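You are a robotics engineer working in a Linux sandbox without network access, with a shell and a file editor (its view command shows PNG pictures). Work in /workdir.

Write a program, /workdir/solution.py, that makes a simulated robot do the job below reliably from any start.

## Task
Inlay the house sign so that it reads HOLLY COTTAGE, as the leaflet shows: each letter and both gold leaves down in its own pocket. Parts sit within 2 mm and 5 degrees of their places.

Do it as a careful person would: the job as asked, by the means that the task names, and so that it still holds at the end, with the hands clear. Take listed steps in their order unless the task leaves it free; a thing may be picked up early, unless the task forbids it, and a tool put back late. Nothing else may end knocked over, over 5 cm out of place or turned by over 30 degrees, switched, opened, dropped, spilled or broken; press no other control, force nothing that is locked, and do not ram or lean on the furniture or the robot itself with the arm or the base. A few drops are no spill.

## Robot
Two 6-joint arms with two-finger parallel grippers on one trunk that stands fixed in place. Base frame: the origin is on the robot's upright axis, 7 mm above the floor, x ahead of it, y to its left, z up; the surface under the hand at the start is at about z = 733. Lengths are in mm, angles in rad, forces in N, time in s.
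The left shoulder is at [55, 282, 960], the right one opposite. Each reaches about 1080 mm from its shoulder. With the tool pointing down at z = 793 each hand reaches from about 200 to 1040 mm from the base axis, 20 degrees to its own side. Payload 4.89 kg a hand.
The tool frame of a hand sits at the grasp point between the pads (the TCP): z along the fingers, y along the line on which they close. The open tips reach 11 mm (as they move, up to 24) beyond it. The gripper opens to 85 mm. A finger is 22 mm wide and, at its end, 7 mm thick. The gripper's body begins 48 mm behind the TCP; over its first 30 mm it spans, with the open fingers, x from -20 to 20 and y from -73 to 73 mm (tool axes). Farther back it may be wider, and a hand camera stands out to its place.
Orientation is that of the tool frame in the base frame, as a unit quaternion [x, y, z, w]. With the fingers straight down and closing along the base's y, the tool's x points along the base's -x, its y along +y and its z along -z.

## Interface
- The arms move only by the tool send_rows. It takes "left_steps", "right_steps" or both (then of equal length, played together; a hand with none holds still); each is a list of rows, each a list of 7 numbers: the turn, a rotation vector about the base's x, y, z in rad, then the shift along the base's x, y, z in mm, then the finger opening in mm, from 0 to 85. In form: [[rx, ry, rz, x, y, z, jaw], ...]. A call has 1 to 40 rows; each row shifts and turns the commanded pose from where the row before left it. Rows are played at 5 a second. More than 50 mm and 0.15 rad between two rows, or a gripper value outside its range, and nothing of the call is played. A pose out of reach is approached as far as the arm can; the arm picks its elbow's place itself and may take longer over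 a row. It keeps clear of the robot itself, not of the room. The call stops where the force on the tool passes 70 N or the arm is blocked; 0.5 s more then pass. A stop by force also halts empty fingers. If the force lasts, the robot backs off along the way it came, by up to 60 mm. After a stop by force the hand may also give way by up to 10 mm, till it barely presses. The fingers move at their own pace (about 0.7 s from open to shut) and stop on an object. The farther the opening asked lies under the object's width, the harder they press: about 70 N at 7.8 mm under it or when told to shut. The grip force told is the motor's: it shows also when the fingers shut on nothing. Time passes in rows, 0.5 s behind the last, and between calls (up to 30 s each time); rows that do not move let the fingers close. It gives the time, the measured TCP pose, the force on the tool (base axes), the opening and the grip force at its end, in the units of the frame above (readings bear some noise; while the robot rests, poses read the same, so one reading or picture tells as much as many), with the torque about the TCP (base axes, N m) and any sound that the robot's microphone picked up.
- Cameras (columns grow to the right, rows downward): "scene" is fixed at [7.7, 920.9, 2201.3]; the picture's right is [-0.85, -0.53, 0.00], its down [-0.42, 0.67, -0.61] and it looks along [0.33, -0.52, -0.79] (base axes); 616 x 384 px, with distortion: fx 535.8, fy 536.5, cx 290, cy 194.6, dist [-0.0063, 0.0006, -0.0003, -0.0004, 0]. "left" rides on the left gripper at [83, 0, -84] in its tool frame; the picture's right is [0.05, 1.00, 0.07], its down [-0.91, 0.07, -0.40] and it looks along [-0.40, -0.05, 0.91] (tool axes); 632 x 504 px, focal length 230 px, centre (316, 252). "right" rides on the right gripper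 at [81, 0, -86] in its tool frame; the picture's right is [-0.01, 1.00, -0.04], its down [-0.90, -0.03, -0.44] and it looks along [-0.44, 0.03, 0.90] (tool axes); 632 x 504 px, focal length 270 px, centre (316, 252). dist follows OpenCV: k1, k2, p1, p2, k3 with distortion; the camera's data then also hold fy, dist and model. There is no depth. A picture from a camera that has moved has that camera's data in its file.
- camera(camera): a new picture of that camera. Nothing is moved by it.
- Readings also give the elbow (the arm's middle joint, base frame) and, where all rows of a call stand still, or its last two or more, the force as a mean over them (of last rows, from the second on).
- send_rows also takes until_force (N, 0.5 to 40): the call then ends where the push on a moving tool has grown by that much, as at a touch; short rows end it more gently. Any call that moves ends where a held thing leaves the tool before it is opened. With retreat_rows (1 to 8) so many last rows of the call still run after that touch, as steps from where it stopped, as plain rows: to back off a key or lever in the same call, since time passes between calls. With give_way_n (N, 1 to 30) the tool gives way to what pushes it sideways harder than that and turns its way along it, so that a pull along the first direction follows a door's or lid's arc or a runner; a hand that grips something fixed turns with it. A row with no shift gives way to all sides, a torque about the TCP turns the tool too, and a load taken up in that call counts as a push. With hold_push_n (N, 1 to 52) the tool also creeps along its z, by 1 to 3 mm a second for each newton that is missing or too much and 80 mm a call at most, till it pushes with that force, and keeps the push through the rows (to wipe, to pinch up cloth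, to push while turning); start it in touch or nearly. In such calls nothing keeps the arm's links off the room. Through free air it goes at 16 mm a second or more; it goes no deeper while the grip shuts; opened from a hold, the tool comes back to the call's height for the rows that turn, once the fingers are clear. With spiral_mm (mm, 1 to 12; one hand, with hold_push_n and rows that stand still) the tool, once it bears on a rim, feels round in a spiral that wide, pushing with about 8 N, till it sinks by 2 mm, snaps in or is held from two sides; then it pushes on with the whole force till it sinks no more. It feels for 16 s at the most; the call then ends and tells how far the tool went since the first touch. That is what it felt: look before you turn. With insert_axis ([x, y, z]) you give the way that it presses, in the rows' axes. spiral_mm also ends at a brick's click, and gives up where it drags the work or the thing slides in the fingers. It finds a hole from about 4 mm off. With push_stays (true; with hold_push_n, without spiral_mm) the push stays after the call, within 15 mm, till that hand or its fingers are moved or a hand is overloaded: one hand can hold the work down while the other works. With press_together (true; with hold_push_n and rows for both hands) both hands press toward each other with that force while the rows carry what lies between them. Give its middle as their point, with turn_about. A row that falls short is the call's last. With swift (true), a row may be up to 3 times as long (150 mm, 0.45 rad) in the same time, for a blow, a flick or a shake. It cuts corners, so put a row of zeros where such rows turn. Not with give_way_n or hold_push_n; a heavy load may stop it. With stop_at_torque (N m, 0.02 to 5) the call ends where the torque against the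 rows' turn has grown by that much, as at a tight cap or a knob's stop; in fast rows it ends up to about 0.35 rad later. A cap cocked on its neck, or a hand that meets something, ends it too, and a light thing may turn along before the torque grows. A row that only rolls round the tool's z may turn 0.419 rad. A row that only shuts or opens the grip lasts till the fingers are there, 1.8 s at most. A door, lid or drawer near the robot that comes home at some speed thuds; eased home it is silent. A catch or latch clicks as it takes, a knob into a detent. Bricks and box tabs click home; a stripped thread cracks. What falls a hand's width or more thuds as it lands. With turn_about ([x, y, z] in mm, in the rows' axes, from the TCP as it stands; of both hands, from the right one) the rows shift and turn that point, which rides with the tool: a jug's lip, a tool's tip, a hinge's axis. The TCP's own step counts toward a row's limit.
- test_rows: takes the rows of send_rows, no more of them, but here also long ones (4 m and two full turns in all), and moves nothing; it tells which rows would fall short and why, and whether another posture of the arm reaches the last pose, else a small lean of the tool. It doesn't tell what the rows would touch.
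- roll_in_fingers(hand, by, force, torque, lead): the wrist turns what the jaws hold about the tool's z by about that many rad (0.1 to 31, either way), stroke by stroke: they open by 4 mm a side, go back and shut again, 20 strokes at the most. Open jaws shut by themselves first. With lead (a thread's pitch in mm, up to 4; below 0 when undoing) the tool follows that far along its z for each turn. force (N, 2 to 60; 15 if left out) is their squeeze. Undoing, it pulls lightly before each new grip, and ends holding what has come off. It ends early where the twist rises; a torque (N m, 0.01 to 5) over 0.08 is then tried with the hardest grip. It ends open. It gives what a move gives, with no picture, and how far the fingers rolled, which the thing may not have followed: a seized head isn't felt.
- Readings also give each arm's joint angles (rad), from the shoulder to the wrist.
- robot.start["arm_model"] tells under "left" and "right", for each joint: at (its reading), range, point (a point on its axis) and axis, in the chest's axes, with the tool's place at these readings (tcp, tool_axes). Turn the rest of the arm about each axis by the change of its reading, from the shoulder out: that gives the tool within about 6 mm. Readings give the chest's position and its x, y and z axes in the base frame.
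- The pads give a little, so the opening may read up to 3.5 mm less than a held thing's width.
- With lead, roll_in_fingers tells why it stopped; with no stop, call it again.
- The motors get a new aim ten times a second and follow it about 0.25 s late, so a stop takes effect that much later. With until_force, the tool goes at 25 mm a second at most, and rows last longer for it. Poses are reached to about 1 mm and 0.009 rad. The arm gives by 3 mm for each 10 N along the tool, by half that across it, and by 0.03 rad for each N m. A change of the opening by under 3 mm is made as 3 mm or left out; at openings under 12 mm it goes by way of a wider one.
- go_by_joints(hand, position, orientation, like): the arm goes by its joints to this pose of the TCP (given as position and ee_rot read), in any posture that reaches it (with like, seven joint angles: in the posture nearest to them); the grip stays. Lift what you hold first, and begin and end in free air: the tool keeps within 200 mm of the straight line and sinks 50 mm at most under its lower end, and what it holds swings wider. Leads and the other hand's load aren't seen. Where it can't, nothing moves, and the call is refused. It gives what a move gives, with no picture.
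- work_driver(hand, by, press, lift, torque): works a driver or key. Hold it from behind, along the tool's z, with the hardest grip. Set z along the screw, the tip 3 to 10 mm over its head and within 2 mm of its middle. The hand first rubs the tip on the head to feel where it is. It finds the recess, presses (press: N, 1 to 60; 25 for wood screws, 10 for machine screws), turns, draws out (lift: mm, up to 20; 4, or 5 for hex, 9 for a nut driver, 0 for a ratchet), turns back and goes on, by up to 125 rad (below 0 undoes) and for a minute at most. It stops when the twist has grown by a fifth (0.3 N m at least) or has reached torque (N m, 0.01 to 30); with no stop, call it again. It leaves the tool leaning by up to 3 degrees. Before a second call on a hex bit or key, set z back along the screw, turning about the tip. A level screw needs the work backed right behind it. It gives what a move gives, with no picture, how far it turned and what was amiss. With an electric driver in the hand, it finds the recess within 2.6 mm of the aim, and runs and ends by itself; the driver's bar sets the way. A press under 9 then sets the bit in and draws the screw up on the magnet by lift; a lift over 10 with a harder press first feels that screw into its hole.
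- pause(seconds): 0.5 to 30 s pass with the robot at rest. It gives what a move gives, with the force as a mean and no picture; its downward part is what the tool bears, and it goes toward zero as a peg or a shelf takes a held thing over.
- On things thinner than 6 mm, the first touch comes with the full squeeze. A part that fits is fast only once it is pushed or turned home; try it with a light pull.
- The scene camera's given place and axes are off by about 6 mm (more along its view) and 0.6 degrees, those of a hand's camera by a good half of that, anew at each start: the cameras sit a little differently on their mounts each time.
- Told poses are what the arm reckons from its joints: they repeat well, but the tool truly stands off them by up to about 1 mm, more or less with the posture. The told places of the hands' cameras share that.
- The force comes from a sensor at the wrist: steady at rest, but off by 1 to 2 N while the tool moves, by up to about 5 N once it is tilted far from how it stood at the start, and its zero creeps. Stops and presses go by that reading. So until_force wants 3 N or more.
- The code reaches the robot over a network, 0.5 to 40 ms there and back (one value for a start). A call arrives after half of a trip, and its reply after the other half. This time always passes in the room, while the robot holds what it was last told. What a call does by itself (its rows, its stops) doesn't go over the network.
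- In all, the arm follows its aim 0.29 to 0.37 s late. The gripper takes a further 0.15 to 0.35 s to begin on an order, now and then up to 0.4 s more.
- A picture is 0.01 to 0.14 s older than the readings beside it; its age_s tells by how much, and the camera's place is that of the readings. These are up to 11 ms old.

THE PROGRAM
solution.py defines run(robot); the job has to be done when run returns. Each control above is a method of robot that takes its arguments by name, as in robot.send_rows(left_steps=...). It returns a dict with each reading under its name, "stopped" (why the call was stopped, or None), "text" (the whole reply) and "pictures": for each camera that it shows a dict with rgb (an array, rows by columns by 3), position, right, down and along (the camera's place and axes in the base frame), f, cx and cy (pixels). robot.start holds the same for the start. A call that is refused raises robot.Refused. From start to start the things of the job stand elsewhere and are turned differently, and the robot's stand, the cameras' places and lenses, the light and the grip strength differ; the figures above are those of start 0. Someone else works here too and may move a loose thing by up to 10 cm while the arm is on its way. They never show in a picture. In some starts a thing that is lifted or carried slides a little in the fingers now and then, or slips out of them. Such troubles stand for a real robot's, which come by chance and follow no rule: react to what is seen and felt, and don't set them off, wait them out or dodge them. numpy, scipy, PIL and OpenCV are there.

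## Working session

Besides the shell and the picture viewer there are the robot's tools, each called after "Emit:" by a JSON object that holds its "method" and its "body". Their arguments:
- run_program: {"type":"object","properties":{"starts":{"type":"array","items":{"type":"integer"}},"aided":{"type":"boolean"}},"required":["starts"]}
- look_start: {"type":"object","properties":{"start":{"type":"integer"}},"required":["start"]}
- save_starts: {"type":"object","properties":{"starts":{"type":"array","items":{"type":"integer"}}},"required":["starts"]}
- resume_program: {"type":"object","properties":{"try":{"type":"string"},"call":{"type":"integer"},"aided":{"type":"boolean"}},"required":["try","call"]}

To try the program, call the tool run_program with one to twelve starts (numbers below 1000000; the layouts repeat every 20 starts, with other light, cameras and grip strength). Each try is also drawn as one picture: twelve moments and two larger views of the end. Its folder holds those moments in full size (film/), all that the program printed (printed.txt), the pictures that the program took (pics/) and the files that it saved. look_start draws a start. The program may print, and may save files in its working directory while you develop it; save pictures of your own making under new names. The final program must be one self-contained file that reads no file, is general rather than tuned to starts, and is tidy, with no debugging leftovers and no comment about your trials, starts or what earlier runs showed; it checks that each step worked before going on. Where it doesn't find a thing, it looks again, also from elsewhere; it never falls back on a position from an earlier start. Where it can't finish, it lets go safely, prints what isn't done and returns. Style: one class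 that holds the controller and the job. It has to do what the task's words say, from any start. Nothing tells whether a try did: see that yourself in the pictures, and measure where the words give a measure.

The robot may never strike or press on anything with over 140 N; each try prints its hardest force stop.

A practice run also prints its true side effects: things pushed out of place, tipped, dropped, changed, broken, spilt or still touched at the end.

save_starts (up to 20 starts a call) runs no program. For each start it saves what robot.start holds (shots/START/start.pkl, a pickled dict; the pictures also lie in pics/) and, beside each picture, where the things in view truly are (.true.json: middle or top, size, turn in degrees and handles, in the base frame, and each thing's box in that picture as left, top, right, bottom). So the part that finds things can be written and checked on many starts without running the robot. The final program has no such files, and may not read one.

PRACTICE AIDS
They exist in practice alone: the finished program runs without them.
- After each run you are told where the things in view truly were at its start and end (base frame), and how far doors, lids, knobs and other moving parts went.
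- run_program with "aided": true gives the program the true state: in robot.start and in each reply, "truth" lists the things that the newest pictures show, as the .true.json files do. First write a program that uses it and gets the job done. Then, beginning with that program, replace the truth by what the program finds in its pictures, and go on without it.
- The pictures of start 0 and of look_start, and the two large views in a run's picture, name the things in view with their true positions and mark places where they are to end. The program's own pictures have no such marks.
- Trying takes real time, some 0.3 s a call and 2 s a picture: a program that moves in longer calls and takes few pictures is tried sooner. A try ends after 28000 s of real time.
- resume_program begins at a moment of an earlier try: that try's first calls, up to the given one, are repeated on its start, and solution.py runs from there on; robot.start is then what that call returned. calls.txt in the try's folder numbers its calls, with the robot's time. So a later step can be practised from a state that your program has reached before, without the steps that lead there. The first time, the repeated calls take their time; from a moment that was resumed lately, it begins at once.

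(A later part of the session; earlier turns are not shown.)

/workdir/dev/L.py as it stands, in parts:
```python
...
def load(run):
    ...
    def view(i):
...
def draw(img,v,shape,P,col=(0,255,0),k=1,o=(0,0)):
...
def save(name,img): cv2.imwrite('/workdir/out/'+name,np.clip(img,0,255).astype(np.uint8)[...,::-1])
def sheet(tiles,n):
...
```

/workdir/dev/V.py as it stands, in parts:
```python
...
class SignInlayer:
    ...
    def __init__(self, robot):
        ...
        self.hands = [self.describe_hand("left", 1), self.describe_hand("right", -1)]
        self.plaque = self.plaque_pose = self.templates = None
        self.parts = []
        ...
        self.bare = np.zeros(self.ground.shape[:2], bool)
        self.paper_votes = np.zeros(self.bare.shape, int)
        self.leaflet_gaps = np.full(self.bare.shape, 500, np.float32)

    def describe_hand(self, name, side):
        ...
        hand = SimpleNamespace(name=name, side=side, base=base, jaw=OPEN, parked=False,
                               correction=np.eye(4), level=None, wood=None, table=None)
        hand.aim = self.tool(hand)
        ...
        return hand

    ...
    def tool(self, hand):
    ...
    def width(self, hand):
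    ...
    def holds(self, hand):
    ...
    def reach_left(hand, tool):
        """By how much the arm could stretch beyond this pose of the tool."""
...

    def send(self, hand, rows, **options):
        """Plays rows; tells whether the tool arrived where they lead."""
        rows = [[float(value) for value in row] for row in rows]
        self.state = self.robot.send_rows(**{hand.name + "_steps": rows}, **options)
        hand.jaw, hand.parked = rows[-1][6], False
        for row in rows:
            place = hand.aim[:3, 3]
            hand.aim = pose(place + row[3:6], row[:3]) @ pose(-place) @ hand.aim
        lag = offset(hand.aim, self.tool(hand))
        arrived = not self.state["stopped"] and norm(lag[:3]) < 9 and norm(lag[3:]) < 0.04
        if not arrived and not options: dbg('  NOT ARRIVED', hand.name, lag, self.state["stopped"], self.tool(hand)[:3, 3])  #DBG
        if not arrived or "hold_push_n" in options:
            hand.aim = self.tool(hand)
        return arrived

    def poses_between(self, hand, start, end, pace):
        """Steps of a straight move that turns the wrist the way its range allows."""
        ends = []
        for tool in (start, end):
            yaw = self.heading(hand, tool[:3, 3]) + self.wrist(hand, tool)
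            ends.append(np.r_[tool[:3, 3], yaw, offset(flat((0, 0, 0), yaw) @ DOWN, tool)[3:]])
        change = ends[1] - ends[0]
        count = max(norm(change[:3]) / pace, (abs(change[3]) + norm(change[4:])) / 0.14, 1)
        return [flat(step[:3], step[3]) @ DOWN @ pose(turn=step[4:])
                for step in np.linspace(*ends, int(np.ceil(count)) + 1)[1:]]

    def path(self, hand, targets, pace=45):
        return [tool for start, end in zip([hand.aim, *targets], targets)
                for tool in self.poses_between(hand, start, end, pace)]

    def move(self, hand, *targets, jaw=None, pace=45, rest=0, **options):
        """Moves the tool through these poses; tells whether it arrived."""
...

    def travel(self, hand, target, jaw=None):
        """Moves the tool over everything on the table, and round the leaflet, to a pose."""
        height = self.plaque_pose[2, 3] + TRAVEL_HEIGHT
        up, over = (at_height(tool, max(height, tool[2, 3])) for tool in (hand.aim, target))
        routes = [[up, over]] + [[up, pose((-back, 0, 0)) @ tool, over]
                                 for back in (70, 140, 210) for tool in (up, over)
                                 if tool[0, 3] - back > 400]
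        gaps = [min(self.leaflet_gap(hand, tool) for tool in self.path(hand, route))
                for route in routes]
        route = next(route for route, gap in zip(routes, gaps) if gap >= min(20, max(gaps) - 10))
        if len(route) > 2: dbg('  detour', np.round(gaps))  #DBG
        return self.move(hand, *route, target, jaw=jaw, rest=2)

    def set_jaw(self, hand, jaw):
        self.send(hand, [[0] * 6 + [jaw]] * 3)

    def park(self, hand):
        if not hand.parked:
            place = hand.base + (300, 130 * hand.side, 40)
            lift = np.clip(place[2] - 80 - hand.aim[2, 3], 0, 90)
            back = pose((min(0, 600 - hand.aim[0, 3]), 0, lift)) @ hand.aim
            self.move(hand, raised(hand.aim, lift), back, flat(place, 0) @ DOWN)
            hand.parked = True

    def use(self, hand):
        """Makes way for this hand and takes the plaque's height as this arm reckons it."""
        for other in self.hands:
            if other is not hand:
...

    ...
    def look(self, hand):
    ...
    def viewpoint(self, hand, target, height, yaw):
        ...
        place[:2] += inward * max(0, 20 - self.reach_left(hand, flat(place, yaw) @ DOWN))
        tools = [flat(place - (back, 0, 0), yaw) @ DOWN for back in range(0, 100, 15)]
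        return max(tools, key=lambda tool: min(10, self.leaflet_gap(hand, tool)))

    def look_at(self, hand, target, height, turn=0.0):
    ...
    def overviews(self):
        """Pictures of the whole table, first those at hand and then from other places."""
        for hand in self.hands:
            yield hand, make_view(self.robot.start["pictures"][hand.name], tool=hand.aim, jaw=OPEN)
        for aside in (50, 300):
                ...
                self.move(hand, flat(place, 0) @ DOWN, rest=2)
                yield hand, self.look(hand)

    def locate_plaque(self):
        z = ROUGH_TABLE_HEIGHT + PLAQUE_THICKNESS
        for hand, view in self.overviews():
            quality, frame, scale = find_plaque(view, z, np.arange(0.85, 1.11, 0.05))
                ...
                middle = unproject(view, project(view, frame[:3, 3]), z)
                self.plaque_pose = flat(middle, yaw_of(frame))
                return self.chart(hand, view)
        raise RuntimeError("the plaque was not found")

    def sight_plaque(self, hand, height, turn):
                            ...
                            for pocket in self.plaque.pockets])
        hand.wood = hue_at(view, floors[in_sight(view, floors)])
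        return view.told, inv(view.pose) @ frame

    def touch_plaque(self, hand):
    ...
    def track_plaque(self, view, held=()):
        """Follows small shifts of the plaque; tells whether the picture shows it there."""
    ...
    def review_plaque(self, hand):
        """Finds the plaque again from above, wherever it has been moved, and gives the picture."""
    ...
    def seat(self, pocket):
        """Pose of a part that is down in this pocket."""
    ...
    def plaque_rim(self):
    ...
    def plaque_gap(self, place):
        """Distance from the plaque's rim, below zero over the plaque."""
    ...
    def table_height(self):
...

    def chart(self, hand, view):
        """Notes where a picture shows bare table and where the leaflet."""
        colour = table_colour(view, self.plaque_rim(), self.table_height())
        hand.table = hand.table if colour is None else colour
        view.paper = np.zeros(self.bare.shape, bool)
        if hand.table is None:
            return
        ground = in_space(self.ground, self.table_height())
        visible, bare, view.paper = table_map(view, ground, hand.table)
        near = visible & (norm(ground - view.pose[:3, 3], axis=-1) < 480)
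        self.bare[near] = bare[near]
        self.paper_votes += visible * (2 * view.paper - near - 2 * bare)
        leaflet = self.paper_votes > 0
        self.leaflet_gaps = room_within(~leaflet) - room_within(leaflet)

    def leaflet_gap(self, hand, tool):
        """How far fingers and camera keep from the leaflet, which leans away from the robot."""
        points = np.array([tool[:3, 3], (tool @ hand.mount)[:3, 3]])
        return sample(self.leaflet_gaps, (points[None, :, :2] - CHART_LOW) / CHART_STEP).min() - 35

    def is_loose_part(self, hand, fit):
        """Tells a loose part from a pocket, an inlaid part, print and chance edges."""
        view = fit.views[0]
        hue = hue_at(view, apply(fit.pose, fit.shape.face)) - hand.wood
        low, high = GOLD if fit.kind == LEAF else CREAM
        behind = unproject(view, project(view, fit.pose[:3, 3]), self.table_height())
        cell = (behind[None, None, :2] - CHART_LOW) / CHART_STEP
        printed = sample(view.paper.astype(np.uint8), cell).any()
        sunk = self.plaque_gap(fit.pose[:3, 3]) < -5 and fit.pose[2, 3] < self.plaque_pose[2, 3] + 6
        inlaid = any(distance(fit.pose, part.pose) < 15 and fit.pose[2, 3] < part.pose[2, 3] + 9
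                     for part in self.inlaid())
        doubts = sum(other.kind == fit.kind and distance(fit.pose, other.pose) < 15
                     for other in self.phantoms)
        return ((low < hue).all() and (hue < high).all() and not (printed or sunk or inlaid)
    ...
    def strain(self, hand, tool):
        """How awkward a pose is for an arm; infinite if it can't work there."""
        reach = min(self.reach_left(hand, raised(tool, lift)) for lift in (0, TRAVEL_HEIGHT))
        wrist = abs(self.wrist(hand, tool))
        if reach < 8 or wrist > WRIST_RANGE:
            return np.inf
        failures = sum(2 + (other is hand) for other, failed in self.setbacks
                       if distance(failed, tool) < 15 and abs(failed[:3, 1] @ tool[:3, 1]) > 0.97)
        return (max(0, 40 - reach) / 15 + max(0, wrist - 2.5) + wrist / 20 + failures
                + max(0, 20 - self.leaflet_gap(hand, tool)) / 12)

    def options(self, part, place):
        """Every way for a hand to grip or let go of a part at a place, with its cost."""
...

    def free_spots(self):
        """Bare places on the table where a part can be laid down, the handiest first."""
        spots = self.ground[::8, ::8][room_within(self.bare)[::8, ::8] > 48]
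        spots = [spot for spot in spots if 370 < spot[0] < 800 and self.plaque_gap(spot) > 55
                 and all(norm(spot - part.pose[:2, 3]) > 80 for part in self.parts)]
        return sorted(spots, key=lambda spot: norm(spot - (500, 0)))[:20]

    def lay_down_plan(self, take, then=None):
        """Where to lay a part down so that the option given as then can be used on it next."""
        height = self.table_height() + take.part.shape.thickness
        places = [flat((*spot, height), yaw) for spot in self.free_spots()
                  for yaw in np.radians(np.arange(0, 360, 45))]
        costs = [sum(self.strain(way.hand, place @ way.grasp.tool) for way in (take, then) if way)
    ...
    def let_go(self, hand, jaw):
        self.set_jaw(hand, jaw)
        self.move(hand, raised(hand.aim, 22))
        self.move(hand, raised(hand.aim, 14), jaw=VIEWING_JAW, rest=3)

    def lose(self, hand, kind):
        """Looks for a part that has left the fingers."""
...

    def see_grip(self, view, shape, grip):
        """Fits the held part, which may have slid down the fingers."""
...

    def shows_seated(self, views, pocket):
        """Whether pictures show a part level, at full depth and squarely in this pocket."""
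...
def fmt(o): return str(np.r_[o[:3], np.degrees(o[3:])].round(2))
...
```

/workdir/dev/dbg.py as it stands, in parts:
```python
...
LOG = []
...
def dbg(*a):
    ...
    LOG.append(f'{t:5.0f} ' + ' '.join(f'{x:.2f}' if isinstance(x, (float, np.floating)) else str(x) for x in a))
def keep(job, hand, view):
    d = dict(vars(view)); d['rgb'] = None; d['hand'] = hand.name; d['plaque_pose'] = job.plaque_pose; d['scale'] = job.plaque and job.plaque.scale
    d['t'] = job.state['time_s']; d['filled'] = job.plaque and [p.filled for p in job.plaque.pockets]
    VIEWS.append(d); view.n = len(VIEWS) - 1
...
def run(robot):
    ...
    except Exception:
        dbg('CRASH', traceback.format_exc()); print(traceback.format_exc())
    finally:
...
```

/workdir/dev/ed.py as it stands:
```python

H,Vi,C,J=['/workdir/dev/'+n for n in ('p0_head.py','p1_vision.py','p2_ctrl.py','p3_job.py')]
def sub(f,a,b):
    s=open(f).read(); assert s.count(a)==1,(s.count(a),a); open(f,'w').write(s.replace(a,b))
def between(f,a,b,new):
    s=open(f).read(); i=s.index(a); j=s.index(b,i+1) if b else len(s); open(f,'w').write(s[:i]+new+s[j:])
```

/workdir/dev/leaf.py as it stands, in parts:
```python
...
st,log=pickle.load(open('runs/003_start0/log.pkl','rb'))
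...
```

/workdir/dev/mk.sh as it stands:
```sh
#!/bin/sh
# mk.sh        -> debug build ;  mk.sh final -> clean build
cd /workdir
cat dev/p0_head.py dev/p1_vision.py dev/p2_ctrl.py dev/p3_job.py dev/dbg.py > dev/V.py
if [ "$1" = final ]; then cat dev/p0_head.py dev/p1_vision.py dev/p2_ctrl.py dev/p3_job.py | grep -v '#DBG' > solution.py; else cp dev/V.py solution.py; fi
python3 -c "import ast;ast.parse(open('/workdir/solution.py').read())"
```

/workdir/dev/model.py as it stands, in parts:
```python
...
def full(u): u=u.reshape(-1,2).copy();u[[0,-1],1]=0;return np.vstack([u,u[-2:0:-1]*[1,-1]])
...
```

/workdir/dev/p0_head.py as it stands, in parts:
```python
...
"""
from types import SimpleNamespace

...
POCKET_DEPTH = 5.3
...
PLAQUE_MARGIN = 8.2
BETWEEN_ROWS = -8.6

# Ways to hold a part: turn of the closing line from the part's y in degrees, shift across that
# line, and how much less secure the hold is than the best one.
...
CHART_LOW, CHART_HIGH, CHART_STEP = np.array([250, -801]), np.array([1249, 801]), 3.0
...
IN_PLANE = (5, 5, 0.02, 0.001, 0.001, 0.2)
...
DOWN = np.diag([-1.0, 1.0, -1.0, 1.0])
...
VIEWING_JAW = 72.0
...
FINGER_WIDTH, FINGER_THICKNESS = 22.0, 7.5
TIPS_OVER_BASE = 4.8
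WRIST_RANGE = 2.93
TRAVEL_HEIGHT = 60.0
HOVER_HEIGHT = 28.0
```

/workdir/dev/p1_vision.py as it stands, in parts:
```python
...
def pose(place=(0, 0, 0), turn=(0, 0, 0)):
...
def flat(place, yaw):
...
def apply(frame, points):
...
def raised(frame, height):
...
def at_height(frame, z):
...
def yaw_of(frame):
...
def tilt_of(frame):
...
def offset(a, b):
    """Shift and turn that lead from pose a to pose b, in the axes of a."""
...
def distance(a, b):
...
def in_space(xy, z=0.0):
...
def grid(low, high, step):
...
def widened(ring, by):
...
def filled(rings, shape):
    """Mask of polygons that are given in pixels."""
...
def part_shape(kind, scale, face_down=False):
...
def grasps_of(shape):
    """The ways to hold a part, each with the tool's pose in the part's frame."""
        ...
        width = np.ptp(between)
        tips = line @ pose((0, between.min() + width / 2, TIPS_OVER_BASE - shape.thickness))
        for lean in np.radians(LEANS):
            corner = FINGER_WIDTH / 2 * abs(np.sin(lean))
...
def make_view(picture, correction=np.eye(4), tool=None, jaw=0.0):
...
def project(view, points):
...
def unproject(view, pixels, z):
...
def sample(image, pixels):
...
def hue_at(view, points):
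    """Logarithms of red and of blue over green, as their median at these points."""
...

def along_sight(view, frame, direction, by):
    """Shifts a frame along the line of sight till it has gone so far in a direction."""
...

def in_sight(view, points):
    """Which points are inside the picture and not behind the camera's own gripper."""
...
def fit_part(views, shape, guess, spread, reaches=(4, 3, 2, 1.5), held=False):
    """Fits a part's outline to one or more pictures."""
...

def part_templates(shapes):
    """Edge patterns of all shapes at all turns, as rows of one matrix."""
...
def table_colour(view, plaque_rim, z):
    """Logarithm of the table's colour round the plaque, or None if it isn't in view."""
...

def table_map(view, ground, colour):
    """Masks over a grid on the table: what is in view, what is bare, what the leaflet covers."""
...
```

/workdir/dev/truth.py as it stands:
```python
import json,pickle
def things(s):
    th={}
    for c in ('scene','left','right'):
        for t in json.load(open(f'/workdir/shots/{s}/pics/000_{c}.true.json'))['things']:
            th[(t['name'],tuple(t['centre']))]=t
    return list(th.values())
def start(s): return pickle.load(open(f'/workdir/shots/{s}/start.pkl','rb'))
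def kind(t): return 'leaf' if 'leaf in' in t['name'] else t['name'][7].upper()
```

View /workdir/out/b.png

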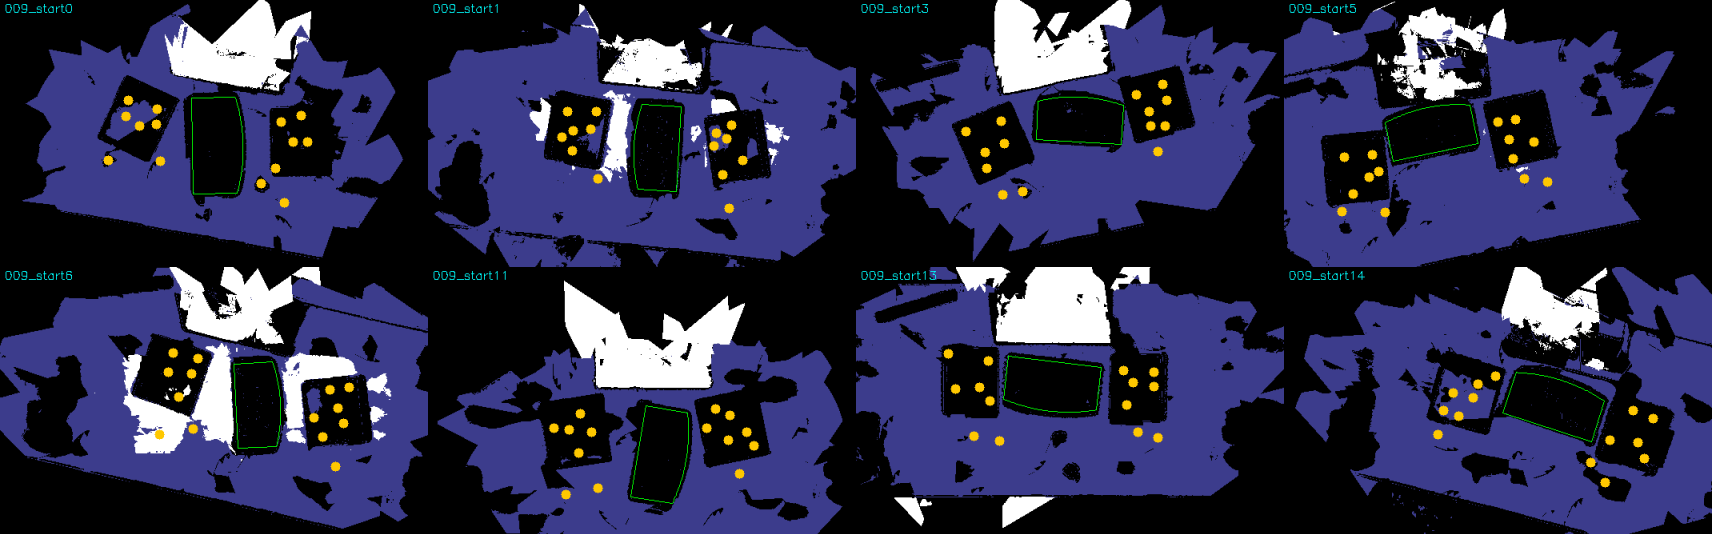

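View /workdir/out/a.png

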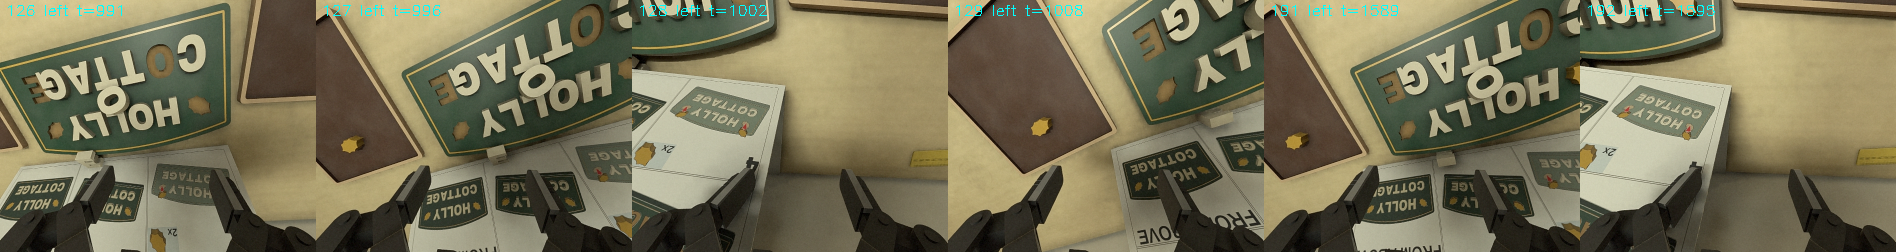

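```bash
cd /workdir/dev && for a in "0 32" "0 50" "13 45" "5 17" "6 71" "6 125"; do set -- $a; grep -E "==|plan|SLID $2 " ../runs/009_start$1/log.txt | grep -B1 "SLID $2 " | head -1 | cut -c1-90; done; cat > t_h.py <<'EOF'
from L import *
import itertools
tiles=[]
for a in sys.argv[1:]:
    run,i=a.split(':'); i=int(i)
    lines=open(f'../runs/{run}/log.txt').read().split('\n'); n=[k for k,l in enumerate(lines) if f'SLID {i} ' in l or f'held {i} ' in l][0]
    pl=[l for l in lines[:n] if ' plan ' in l][-1].split(); kind_=pl[3]; sd=int(pl[pl.index('sides')+1]); gc=float(pl[pl.index('gcost')+1])
    R=load(run); v=R.view(i); sh=part_shape(kind_,R.scale); best=[]
    for g in [g for g in grasps_of(sh) if g.sides==sd and abs(g.cost-gc)<.02]:
        P=v.tool@inv(g.tool); A=flat((0,0,0),np.radians(sd))
        if tilt_of(P)>.05: continue
        for dx,pit,dz in itertools.product((-5,-2.5,0,2.5,5),(-.2,-.1,0,.1,.2),(0,-3)):
            f=fit_part([v],sh,P@A@pose((dx,0,dz),(0,pit,0))@inv(A),(5,5,.3,.3,.3,.3),(3,2,1.5),held=True); best.append((f.quality,f,P))
    q,f,P=max(best,key=lambda b:b[0]); print(run,i,kind_,sd,fmt(offset(P@A,f.pose@A)),round(q,2))
    c=project(v,P[:3,3]).astype(int)-(65,70); k=3
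    img=cv2.resize(v.rgb[c[1]:c[1]+125,c[0]:c[0]+130],None,fx=k,fy=k,interpolation=cv2.INTER_CUBIC); img=(255*(img.clip(0,255)/img.max())**.7).astype(np.uint8)
    draw(img,v,sh,f.pose,(0,255,0),k,c); tiles.append(img)
save('a.png',sheet(tiles,3))
EOF
python3 t_h.py 009_start0:32 009_start0:50 009_start13:45 009_start5:17 009_start6:71 009_start6:125; sed -n '/^  2[1-5]/p' ../runs/009_start0/log.txt | grep -E 'seat|SLID|touch' | cut -c1-140 | tr -s ' '; cd ..; grep -h leaflet -A0 shots/*/pics/*.true.json | wc -l; cd dev; python3 - <<'EOF'
from L import *
for s in range(40):
    T=things(s); pl=[t for t in T if 'plaque' in t['name']][0]
    for t in T:
        if 'leaflet' in t['name']: print(s,{k:v for k,v in t.items() if k not in('box','name')},pl['centre'],pl['foot_top_z'])
EOF
cat leaf.py | head -40
```

```text
  206  plan left Y [776. 277.] sides 0 gcost 0.00 direct True -0.73
  341  plan right T [ 488. -264.] sides 0 gcost 0.00 direct True -0.87
  374  plan left O [800. 337.] sides 0 gcost 0.00 direct True 0.33
   94  plan left H [456. 585.] sides 90 gcost 0.00 direct True -0.94
  717  plan right C [ 845. -120.] sides 90 gcost 1.00 direct True 0.14
 1429  plan right T [ 792. -439.] sides 90 gcost 3.00 direct True 2.14
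009_start0 32 Y 0 [ 7.42  1.01 -2.86 -1.89  1.44  4.56] 0.8
009_start0 50 T 0 [ 4.1   0.05  0.06  2.92 -0.85 -1.19] 0.77
009_start13 45 O 0 [-1.26  0.24 -1.97 -0.04 -1.78 -0.55] 0.88
009_start5 17 H 90 [-1.16 -0.06 -2.52 -1.41 -1.54 -0.52] 0.75
009_start6 71 C 90 [-4.11  0.    0.21 -0.43 -1.32  5.05] 0.52
009_start6 125 T 90 [ 2.39  0.54 -2.83  1.86  1.31 -0.93] 0.73
 220 SLID 32 [ 0.01 -0.17 -7.54 -0. 0. 0.61] 0.37 42.50
 225 touch [-0.34 -0.4 -1.98]
 229 seat [-0.17 1.46 -0. -0. 0. 4.19] 0.51 free [ 1.42 1.18 -4.09 -1.09 7.26 4.88] 0.54
 251 touch [-0.09 0.14 0.04]
 255 seat [ 0.42 -0.07 -0. -0. 0. -0.12] 0.97 free [ 0.02 -0.01 -0.67 -0.24 0.28 -0.01] 0.98
0
import sys;sys.path.insert(0,'dev')
from vis0 import *
st,log=pickle.load(open('runs/003_start0/log.pkl','rb'))
shapes,pockets=pickle.load(open('out/pockets.pkl','rb'))
d=pickle.load(open('out/conts.pkl','rb'))[3]
q=np.array([[22.5,0.3],[18.5,2.6],[15,6.3],[12.8,11.2],[8.3,10.7],[4.2,11.5]])
half=np.vstack([q,[[0,13.7]],q[::-1]*[-1,1]]);V=np.vstack([half,half[::-1]*[1,-1]])
P,N=outline([V],1.0);m=abs(P[:,0])<17
g=(np.arange(624)-311.5)/12;X,Y=np.meshgrid(g,-g[120:-120])
tiles=[];im=cv2.imread('out/plq.png')[...,::-1].astype(np.float32)
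for p in pockets:
    if p[0]=='*':
        W=apply(flat([p[1],p[2],0],p[3]+(np.pi if p[1]>0 else 0)),np.stack([X+.55,Y,0*X],-1));tiles.append(sample(im,W[...,:2]*[8,-8]+[1519.5,839.5])*1.8)
for idx in range(26,70):
    tag,h,r=log[idx];v=make_view(r['pictures'][h],d if h=='right' else np.zeros(6))
    for t in r['truth']:
        if 'leaf in' not in t['name']:continue
        T=flat([*t['centre'][:2],t['foot_top_z'][1]],np.radians(t['yaw']));uv=project(v,T[:3,3])
        if not(60<uv[0]<570 and 60<uv[1]<275) or np.linalg.norm(T[:3,3]-v.pose[:3,3])>165: continue
        f=fit_part(v,P[m],N[m],T,16,reaches=(8,6,4,3,2,1.5,1.5));print(idx,f.q,f.grow,f.rms,f.T[:3,3]-T[:3,3])
        if f.q>.8:
            uv=project(v,apply(f.T,np.stack([X,Y,0*X],-1))).astype(np.float32);tiles.append(cv2.remap(v.rgb,uv[...,0],uv[...,1],cv2.INTER_CUBIC))
print(len(tiles))
tiles=tiles[:2]+[np.mean(tiles[2:],0)]+tiles[2:]
for k,t in enumerate(tiles[:3]):
    s=t[...,0] if k==2 else t[...,0]*.674-t[...,1]
    gy=gaussian_filter1d(s,3,axis=0,order=1)
    for sg in(-1,1):
        print(k,sg,[round((gy[192:192+w,int(311.5+sg*x*12)].argmin()+w-gy[192-w:192,int(311.5+sg*x*12)].argmax())/24,2).item() for x,w in((0,180),(2,175),(4,165),(8,150),(12,160),(14,130),(16,100),(18,70),(19,60),(20,50),(21,40),(22,40))])
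cv2.imwrite('out/a.png',np.vstack([np.hstack(tiles[:2]),np.hstack(tiles[2:4])]).clip(0,255).astype(np.uint8)[...,::-1])
```

View /workdir/out/a.png

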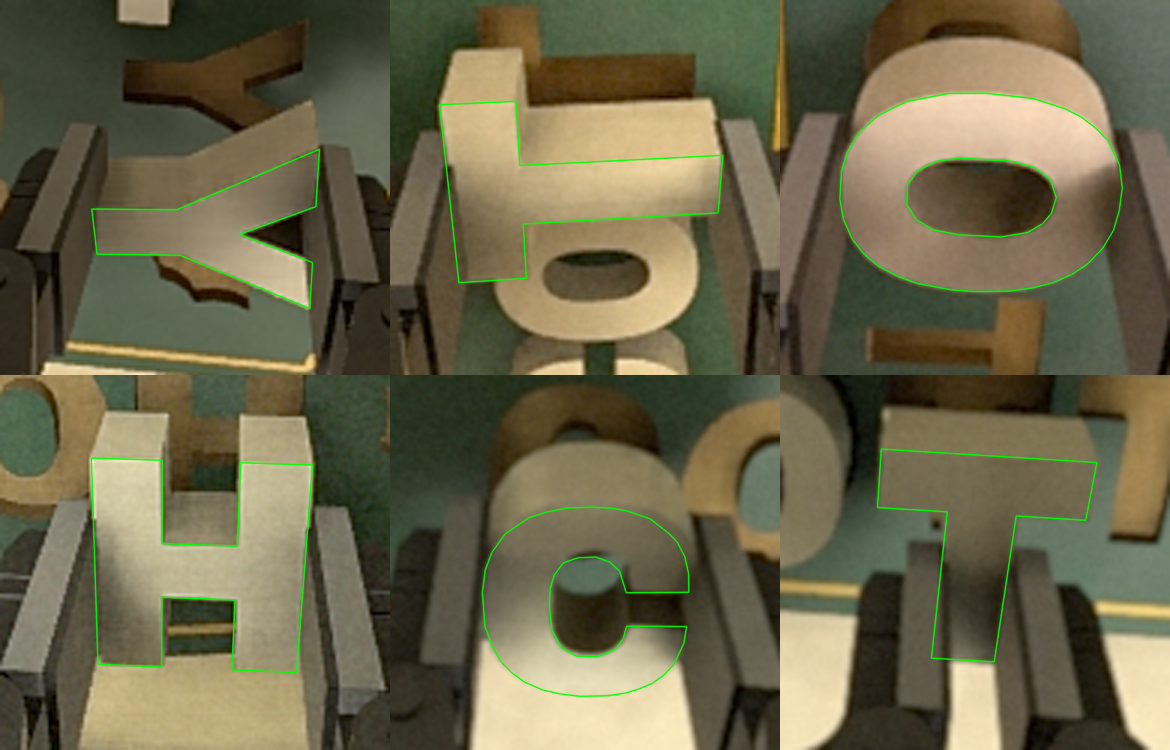

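```bash
cd /workdir/dev && python3 - <<'EOF'
from ed import *
between(Vi,"def table_map(",None,'''def bare_table(view, ground, colour):
    """Mask over a grid on the table of where a picture shows it bare."""
    top = np.log(sample(cv2.GaussianBlur(view.rgb, (0, 0), 1.2), project(view, ground)) + 10)
    light = (top - colour).mean(2)
    tint = cv2.blur(top - colour - light[..., None], (3, 3))
    rough = abs(top - cv2.GaussianBlur(top, (0, 0), 2)).max(2)
    return (abs(light) < 0.6) & (abs(tint).max(2) < 0.12) & (rough < 0.06)


def triangulate(views):
    """Points in space of the features that two of these pictures have in common."""
    sift, matcher, features, points = cv2.SIFT_create(contrastThreshold=0.025), cv2.BFMatcher(), [], []
    for view in views:
        keys, looks = sift.detectAndCompute(view.rgb[..., 0].astype(np.uint8), None)
        if len(keys) > 10:
            pixels = np.array([key.pt for key in keys])
            rays = in_space((pixels - view.centre) / view.f, 1.0) @ view.pose[:3, :3].T
            features.append((view.pose[:3, 3], rays / norm(rays, axis=1)[:, None], looks))
    for (eye, rays, looks), (other_eye, other_rays, other_looks) in combinations(features, 2):
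        pairs = np.array([(match.queryIdx, match.trainIdx, match.distance < 280)
                          for best in matcher.knnMatch(looks, other_looks, 2) for match in best])
        a, b, base = rays[pairs[:, 0]], other_rays[pairs[:, 1]], other_eye - eye
        cosine = (a * b).sum(1)
        depth = (a @ base - cosine * (b @ base)) / (1.000001 - cosine ** 2)
        met = eye + a * depth[:, None]
        miss = norm(np.cross(met - other_eye, b), axis=1)
        points.append(met[(pairs[:, 2] > 0) & (miss < 2.5) & (cosine < 0.99) & (depth > 100)])
    return np.vstack(points + [np.zeros((0, 3))])


def find_leaflet(views, table_height):
    """The leaning leaflet from its print: the middle of its foot, x leading away, and half its width."""
    points = triangulate(views) - (0, 0, table_height)
    points = points[(points[:, 2] > 40) & (points[:, 2] < LEAFLET_HEIGHT) & (points[:, 0] > 400)]
    best, yaw = np.zeros(len(points), bool), 0
    for turn in np.radians(np.arange(-60, 60, 1)):
        depth = points @ (np.cos(turn), np.sin(turn), -LEAFLET_LEAN)
        counts, edges = np.histogram(depth, np.arange(0, 1400, 2))
        on_sheet = abs(depth - edges[gaussian_filter1d(counts * 1.0, 2).argmax()]) < 7
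        if on_sheet.sum() > best.sum():
            best, yaw = on_sheet, turn
    if best.sum() < 40:
        return None
    behind, aside, up = apply(flat((0, 0, 0), -yaw), points[best]).T
    right, left = np.sort(aside)[[2, -3]]
    foot = (np.median(behind - LEAFLET_LEAN * up), (left + right) / 2, table_height)
    return SimpleNamespace(pose=flat((0, 0, 0), yaw) @ pose(foot), half=(left - right) / 2, points=points, best=best)


def leaflet_gaps(leaflet, points, border):
    """How far points are from the leaflet, taken to be wider than its print by a border."""
    if leaflet is None:
        return np.full(len(points), np.inf)
    behind, aside, up = apply(inv(leaflet.pose), points).T
    before = (LEAFLET_LEAN * up - behind) / np.hypot(1, LEAFLET_LEAN)
    return np.max([before, abs(aside) - leaflet.half - border, up - LEAFLET_HEIGHT], 0)
''')
sub(H,"from types import","from itertools import combinations, product\nfrom types import")
sub(H,"BETWEEN_ROWS = -8.6\n","BETWEEN_ROWS = -8.6\nLEAFLET_HEIGHT, LEAFLET_LEAN = 300.0, 0.55\n")
EOF
sh mk.sh; cat > t_lf.py <<'EOF'
from L import *
tiles=[]
for run in sys.argv[1:]:
    R=load(run); s=int(run.split('start')[1]); st=start(s)
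    vs=[]
    for hand,ids,k in (('left',range(0,5),5),('right',range(7,12),12)):
        corr=inv(R.views[k]['told'])@R.views[k]['pose']
        for i in ids:
            v=R.view(i); v.pose=v.told@corr; vs.append(v)
        vs.append(make_view(st['pictures'][hand],corr))
    z=R.plaque_pose[2,3]-23.6*R.scale
    t=time.time(); a=find_leaflet(vs[:6],z); b=find_leaflet(vs,z)
    loc=apply(inv(b.pose),b.points[b.best]+(0,0,z)); co=np.linalg.lstsq(np.c_[loc[:,1:],np.ones(len(loc))],loc[:,0],rcond=None)[0]
    print(run,*[(l.best.sum().item(),l.pose[:2,3].round().tolist(),round(np.degrees(yaw_of(l.pose))),round(l.half)) if l else None for l in (a,b)],'lean',co[1].round(3),'top',loc[:,2].max().round(),round(time.time()-t,1))
    G=grid((-300,0),(300,320),1.5)[::-1,::-1]; W=apply(b.pose,np.stack([G[...,1]*LEAFLET_LEAN,G[...,0],G[...,1]],-1))
    sc=make_view(st['pictures']['scene']); ims=np.array([np.where(in_sight(v,W)[...,None],sample(v.rgb,project(v,W)),np.nan) for v in vs if v.tool is not None])
    img=np.nan_to_num(np.nanmedian(ims,0)).astype(np.uint8).copy()
    for p in loc: cv2.circle(img,(int((300-p[1])/1.5),int((320-p[2])/1.5)),0,(255,0,0))
    for sg in(-1,1): cv2.line(img,(int((300+sg*b.half)/1.5),0),(int((300+sg*b.half)/1.5),300),(0,255,255))
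    tiles.append(img)
save('a.png',sheet(tiles,3))
EOF
python3 -W ignore t_lf.py 009_start0 009_start1 009_start3 009_start5 009_start6 009_start11 009_start13 009_start14 008_start8
```

```text
009_start0 None (357, [931.0, -45.0], -12, 181) lean 0.53 top 116.0 1.4
009_start1 (123, [923.0, -22.0], -6, 167) (448, [920.0, -43.0], -7, 190) lean 0.546 top 157.0 1.5
009_start3 (219, [951.0, -22.0], 11, 112) (791, [941.0, 30.0], 11, 171) lean 0.532 top 173.0 1.6
009_start5 (310, [856.0, 261.0], 11, 140) (1288, [863.0, 231.0], 12, 192) lean 0.586 top 170.0 1.6
009_start6 (96, [967.0, -66.0], -14, 167) (468, [968.0, -75.0], -14, 184) lean 0.592 top 123.0 1.5
009_start11 (129, [795.0, -35.0], -1, 188) (447, [793.0, -36.0], 0, 188) lean 0.569 top 124.0 1.4
009_start13 (388, [963.0, 70.0], 1, 193) (1432, [963.0, 64.0], 0, 203) lean 0.585 top 185.0 1.6
009_start14 (42, [866.0, -241.0], -14, 121) (913, [865.0, -242.0], -14, 196) lean 0.56 top 187.0 1.1
008_start8 None (257, [971.0, -34.0], 13, 166) lean 0.56 top 154.0 1.2
```

View /workdir/out/a.png

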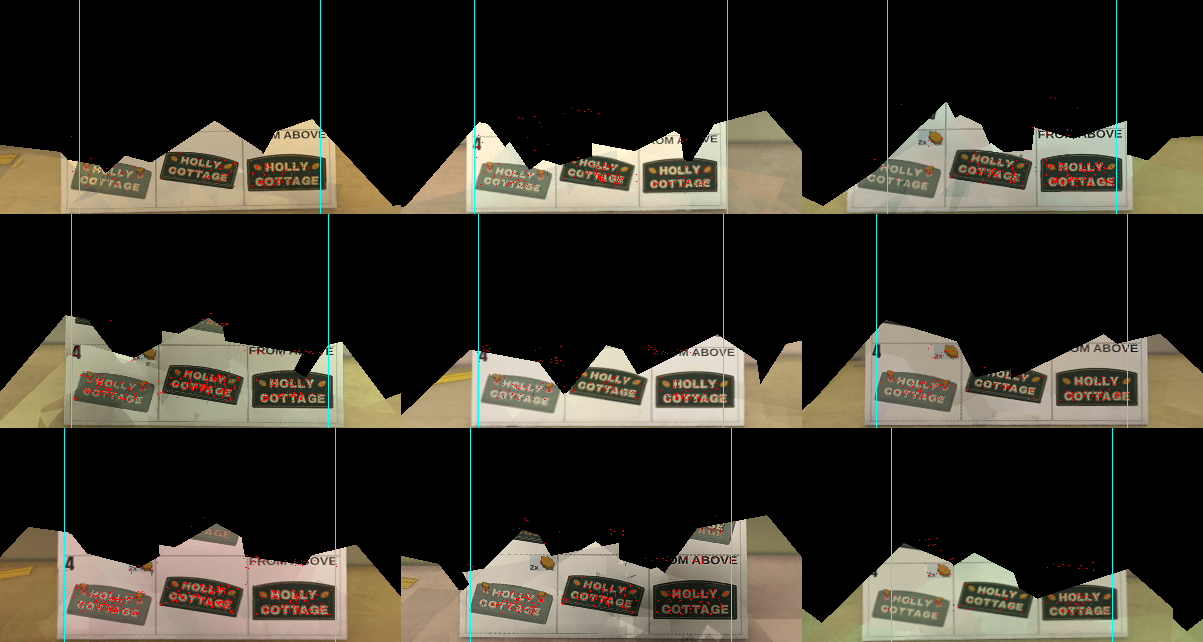

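```bash
cd /workdir/dev && python3 - <<'EOF'
from ed import *
sub(H,"TIPS_OVER_BASE = 4.8","TIPS_OVER_PLAQUE = 2.2")
sub(H,"HOVER_HEIGHT = 28.0\n",'''HOVER_HEIGHT = 28.0
ARM_GIVE = 0.45
# Balls round the open fingers, a held part, the gripper, its camera and the wrist: x, y, z, radius.
HAND_BALLS = np.array([(0, 45, 5, 14), (0, -45, 5, 14), (0, 0, 20, 28), (0, 55, -45, 24),
                       (0, -55, -45, 24), (0, 0, -120, 48), (83, 0, -95, 38), (0, 0, -240, 65)])
''')
sub(Vi,'''        tips = line @ pose((0, between.min() + width / 2, TIPS_OVER_BASE - shape.thickness))
''','''        depth = shape.thickness - POCKET_DEPTH * shape.scale - TIPS_OVER_PLAQUE
        tips = line @ pose((0, between.min() + width / 2, -depth))
''')
sub(Vi,", half=(left - right) / 2, points=points, best=best)",", half=(left - right) / 2)")
sub(C,'''        self.paper_votes = np.zeros(self.bare.shape, int)
        self.leaflet_gaps = np.full(self.bare.shape, 500, np.float32)
''','')
sub(C,"self.plaque = self.plaque_pose = self.templates = None","self.plaque = self.plaque_pose = self.leaflet = self.templates = None")
sub(C,"level=None, wood=None, table=None)","level=None, wood=None, table=None,\n                               readings=1, views=[])")
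between(C,"    def send(","    def poses_between(",'''    def send(self, hand, rows, **options):
        """Plays rows and keeps track of the commanded pose; tells whether the tool arrived."""
        rows = [[float(value) for value in row] for row in rows]
        self.state = self.robot.send_rows(**{hand.name + "_steps": rows}, **options)
        hand.jaw, hand.parked = rows[-1][6], False
        for row in rows:
            place = hand.aim[:3, 3]
            hand.aim = pose(place + row[3:6], row[:3]) @ pose(-place) @ hand.aim
        lag = offset(hand.aim, self.tool(hand))
        arrived = not self.state["stopped"] and norm(lag[:3]) < 9 and norm(lag[3:]) < 0.04
        if not arrived and not options or 'limit' in (self.state["stopped"] or ''): dbg('  BLOCKED', hand.name, lag, (self.state["stopped"] or '')[:110], self.tool(hand)[:3, 3])  #DBG
        if "hold_push_n" in options:
            push = self.state[hand.name + "_ft_force"][2] * (not self.state["stopped"])
            hand.aim[:3, 3] = raised(self.tool(hand), -ARM_GIVE * push)[:3, 3]
            hand.readings = 0
        elif "until_force" in options and not arrived:
            way = np.array(rows[0][3:6]) / norm(rows[0][3:6])
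            hand.aim[:3, 3] += way * (way @ (self.tool(hand) - hand.aim)[:3, 3])
            hand.readings = min(hand.readings, 3)
        elif not arrived:
            hand.aim, hand.readings = self.tool(hand), 0
        return arrived

    def settle(self, hand):
        """At rest in free air: averages the readings into what is known of the commanded pose."""
        lag = offset(hand.aim, self.tool(hand))
        if norm(lag[:3]) > 2.5: dbg('  resync', lag[:3], hand.readings)  #DBG
        hand.readings = hand.readings + 1 if norm(lag[:3]) < 2.5 else 1
        hand.aim = hand.aim @ pose(lag[:3] / hand.readings, lag[3:] / hand.readings)

''')
between(C,"    def travel(","    def set_jaw(",'''    def travel(self, hand, target, jaw=None):
        """Moves the tool over everything on the table, and round the leaflet, to a pose."""
        height = self.plaque_pose[2, 3] + TRAVEL_HEIGHT
        up, over = (at_height(tool, max(height, tool[2, 3])) for tool in (hand.aim, target))
        routes = [[up, over]]
        for back in (60, 120, 180, 240):
            limit = max(380, max(up[0, 3], over[0, 3]) - back)
            routes.append([up, *(pose((min(0, limit - tool[0, 3]), 0, 0)) @ tool
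                                 for tool in (up, over)), over])
        gaps = [min(map(self.leaflet_gap, self.path(hand, route, 20))) for route in routes]
        route = next(route for route, gap in zip(routes, gaps) if gap >= min(20, max(gaps) - 2))
        if len(route) > 2: dbg('  detour', np.round(gaps))  #DBG
        arrived = self.move(hand, *route, target, jaw=jaw, rest=2)
        self.settle(hand)
        return arrived

''')
between(C,"    def park(","    def use(",'''    def park(self, hand):
        if not hand.parked:
            tool = flat(hand.base + (300, 130 * hand.side, 40), 0) @ DOWN
            if self.plaque is None:
                self.move(hand, tool)
            else:
                self.move(hand, raised(hand.aim, np.clip(tool[2, 3] - 100 - hand.aim[2, 3], 0, 60)))
                self.travel(hand, tool)
            hand.parked = True

''')
sub(C,'''        tools = [flat(place - (back, 0, 0), yaw) @ DOWN for back in range(0, 100, 15)]
        return max(tools, key=lambda tool: min(10, self.leaflet_gap(hand, tool)))''','''        tools = [flat(place - (back, 0, 0), yaw) @ DOWN for back in range(0, 300, 10)]
        return max(tools, key=lambda tool: min(20, self.leaflet_gap(tool)))''')
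sub(C,'''                self.plaque_pose = flat(middle, yaw_of(frame))
                return self.chart(hand, view)
''','''                self.plaque_pose = flat(middle, yaw_of(frame))
                return
''')
sub(C,"        hand.wood = hue_at(view, floors[in_sight(view, floors)])\n","        hand.wood = hue_at(view, floors[in_sight(view, floors)])\n        hand.views.append(view)\n")
sub(C,'''            yield hand, make_view(''','''            yield make_view(''')
sub(C,"yield hand, self.look(hand)","yield self.look(hand)")
sub(C,"for hand, view in self.overviews():","for view in self.overviews():")
between(C,"    def chart(","    def is_loose_part(",'''    def chart(self, hand, view):
        """Notes where a picture shows bare table."""
        colour = table_colour(view, self.plaque_rim(), self.table_height())
        hand.table = hand.table if colour is None else colour
        if hand.table is not None:
            ground = in_space(self.ground, self.table_height())
            near = in_sight(view, ground) & (norm(ground - view.pose[:3, 3], axis=-1) < 480)
            self.bare[near] = bare_table(view, ground, hand.table)[near]

    def locate_leaflet(self):
        """Finds the leaflet in the calibration pictures, so that the hands can keep off it."""
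        views = []
        for hand in self.hands:
            for view in hand.views + [make_view(self.robot.start["pictures"][hand.name])]:
                view.pose = view.told @ hand.correction
                views.append(view)
        for hand, turn in product(self.hands[::-1], (2.6, -2.6)):
            self.leaflet = find_leaflet(views, self.table_height())
            dbg('leaflet', self.leaflet and (self.leaflet.pose[:2, 3], self.leaflet.half))  #DBG
            if self.leaflet and self.leaflet.half > 150:
                return
            place = self.plaque_pose[:3, 3] + (100, 80 * hand.side, 0)
            views.append(self.look_at(hand, place, 370, turn))

    def leaflet_gap(self, tool):
        """How far a hand at this pose keeps from the leaflet."""
        if self.leaflet is None:
            return np.inf
        border = max(30, LEAFLET_WIDTH - 2 * self.leaflet.half)
        gaps = leaflet_gaps(self.leaflet, apply(tool, HAND_BALLS[:, :3]), border)
        return min(gaps - HAND_BALLS[:, 3])

''')
sub(C,'''        behind = unproject(view, project(view, fit.pose[:3, 3]), self.table_height())
        cell = (behind[None, None, :2] - CHART_LOW) / CHART_STEP
        printed = sample(view.paper.astype(np.uint8), cell).any()
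''','''        sight = np.linspace(view.pose[:3, 3], fit.pose[:3, 3], 30)
        printed = self.leaflet and leaflet_gaps(self.leaflet, sight, 10).min() < 0
''')
sub(Vi,'''    if leaflet is None:
        return np.full(len(points), np.inf)
''','')
sub(H,"LEAFLET_HEIGHT, LEAFLET_LEAN = 300.0, 0.55","LEAFLET_WIDTH, LEAFLET_HEIGHT, LEAFLET_LEAN = 410.0, 300.0, 0.55")
between(J,"        reach = min(self.reach_left","    def options(",'''        reach = min(self.reach_left(hand, raised(tool, lift)) for lift in (0, TRAVEL_HEIGHT))
        wrist, gap = abs(self.wrist(hand, tool)), self.leaflet_gap(tool)
        if reach < 8 or wrist > WRIST_RANGE or gap < -15:
            return np.inf
        failures = sum(2 + (other is hand) for other, failed in self.setbacks
                       if distance(failed, tool) < 15 and abs(failed[:3, 1] @ tool[:3, 1]) > 0.97)
        return (max(0, 40 - reach) / 15 + max(0, wrist - 2.5) + wrist / 20 + max(0, 15 - gap) / 4
                + failures)

''')
between(J,"    def free_spots(","    def lay_down_plan(",'''    def free_spots(self):
        """Bare places on the table where a part can be laid down, the handiest first."""
        room = CHART_STEP * cv2.distanceTransform(self.bare.astype(np.uint8), cv2.DIST_L2, 5)
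        patches = cv2.connectedComponents((room > 15).astype(np.uint8))[1]
        around = filled([(widened(self.plaque_rim(), 60) - CHART_LOW) / CHART_STEP], room.shape)
        roomy = (room > 48) & np.isin(patches, patches[around > 0])
        spots = [spot for spot in self.ground[::8, ::8][roomy[::8, ::8]]
                 if 370 < spot[0] < 800 and self.plaque_gap(spot) > 55
                 and all(norm(spot - part.pose[:2, 3]) > 80 for part in self.parts)]
        return sorted(spots, key=lambda spot: norm(spot - (500, 0)))[:20]

''')
sub(J,'''        self.set_jaw(hand, jaw)
        self.move(hand, raised(hand.aim, 22))
        self.move(hand, raised(hand.aim, 14), jaw=VIEWING_JAW, rest=3)
''','''        """Takes the push off, opens the fingers a little and withdraws upward."""
        if hand.aim[2, 3] < self.tool(hand)[2, 3] - 0.7:
            self.move(hand, at_height(hand.aim, self.tool(hand)[2, 3]))
        self.set_jaw(hand, jaw)
        self.move(hand, raised(hand.aim, 22))
        self.move(hand, raised(hand.aim, 14), jaw=VIEWING_JAW, rest=3)
        self.settle(hand)
''')
between(J,"    def see_grip(","    def shows_seated(",'''    def lower(self, hand, grip, target):
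        """Lowers the held part onto a place on the plaque's top, and on till it touches."""
        over = raised(target, 2) @ inv(grip)
        self.move(hand, at_height(over, hand.aim[2, 3] - 4))
        if self.move(hand, over, pace=5, until_force=5):
            miss = (self.tool(hand) @ grip - target)[:2, 3]
            dbg('  over', miss)  #DBG
            if norm(miss) > 1:
                self.move(hand, pose(in_space(-0.7 * miss)) @ over, rest=1)
            self.move(hand, raised(hand.aim, -13), pace=1.5, until_force=5)

    def insert(self, take, give, grip, pocket):
        """Carries a part to its pocket, feels it in, lets go and checks how it sits."""
        hand, shape = take.hand, pocket.shape
        depth = POCKET_DEPTH * self.plaque.scale

        def height():
            return (self.tool(hand) @ grip - self.seat(pocket))[2, 3]

        for _ in range(3):
            self.travel(hand, raised(self.seat(pocket), 32) @ inv(grip))
            if not self.holds(hand):
                return self.lose(hand, shape.kind)
            view = self.look(hand)
            held = fit_held_part(view, shape, view.tool @ grip)
            slid = norm(offset(view.tool @ grip, held.pose)[:3]) > 1.6
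            dbg('  SLID' if slid else '  held', view.n, fmt(offset(view.tool @ grip, held.pose)), held.quality, self.width(hand))  #DBG
            grip = inv(view.tool) @ held.pose
            if not self.track_plaque(view, [held]):
                dbg('  REVIEW')  #DBG
                self.review_plaque(hand)
                continue
            on_top = raised(self.seat(pocket), depth)
            if slid:
                # One picture leaves the part's distance open; a touch beside the pocket settles it.
                self.lower(hand, grip, pose(2.2 * view.tool[:3, 1]) @ on_top)
                dbg('  probe', height() - depth)  #DBG
                if abs(depth - height()) < 6:
                    grip = inv(view.tool) @ along_sight(view, held.pose, depth - height())
                continue
            self.lower(hand, grip, on_top)
            dbg('  touch', (self.tool(hand) @ grip - self.seat(pocket))[:3, 3])  #DBG
            for options in ({}, {"spiral_mm": 2.5}):
                if 1.8 < height() < depth + 2.5 and self.holds(hand):
                    self.send(hand, [[0] * 6 + [hand.jaw]] * 8, hold_push_n=9,
                              insert_axis=[0, 0, -1], **options)
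                    dbg('  spiral' if options else '  push', (self.tool(hand) @ grip - self.seat(pocket))[:3, 3], self.state[hand.name + '_ft_force'], (self.state['stopped'] or '')[30:50])  #DBG
            if height() < depth / 2:
                break
            dbg('  RETRY')  #DBG
        else:
            self.setbacks.append((hand, self.seat(pocket) @ take.grasp.tool))
            self.travel(hand, raised(self.seat(pocket), 32) @ inv(grip))
            self.lower(hand, grip, raised(self.seat(pocket), depth))
        self.let_go(hand, give.jaw)
        view = self.look(hand)
        part = SimpleNamespace(kind=shape.kind, shape=shape, pose=self.seat(pocket), examiner=None)
        pocket.filled = self.track_plaque(view, [part]) and self.shows_seated([view], pocket)
        if not pocket.filled:
            dbg('  UNSEATED', view.n)  #DBG
            self.parts.append(part)

''')
between(Vi,"def along_sight(","def in_sight(",'''def along_sight(view, frame, rise):
    """Shifts a frame along the line of sight till it has risen by so much."""
    ray = frame[:3, 3] - view.pose[:3, 3]
    return pose(ray * rise / ray[2]) @ frame


''')
sub(Vi,"def part_templates(",'''def fit_held_part(view, shape, expected):
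    """Fits the part between the fingers, which may have slid along the pads."""
    fits = [fit_part([view], shape, expected, IN_PLANE, (3, 2, 1.5), held=True)]
    for ahead, down in product(np.arange(-10, 10.1, 2), (0, 3, 6)):
        guess = pose(ahead * view.tool[:3, 0] * (1, 1, 0) - (0, 0, down)) @ expected
        fit = fit_part([view], shape, guess, IN_PLANE, (3, 2, 1.5), held=True)
        moved = norm(project(view, fit.pose[:3, 3]) - project(view, fits[0].pose[:3, 3])) > 2
        if moved and fit.quality > fits[0].quality + 0.1:
            fits.append(fit)
    return max(fits, key=lambda fit: fit.quality)


def part_templates(''')
sub('/workdir/dev/dbg.py',"def keep(job, hand, view):\n","def keep(job, hand, view):\n    if job.state['time_s'] > 1000 or sum(l.split()[1].isupper() for l in LOG) > 14: raise KeyError('watchdog')\n")
sub('/workdir/dev/dbg.py',"print(traceback.format_exc())","print(traceback.format_exc()[-300:])")
EOF
sh mk.sh
```

```text
(no output)
```

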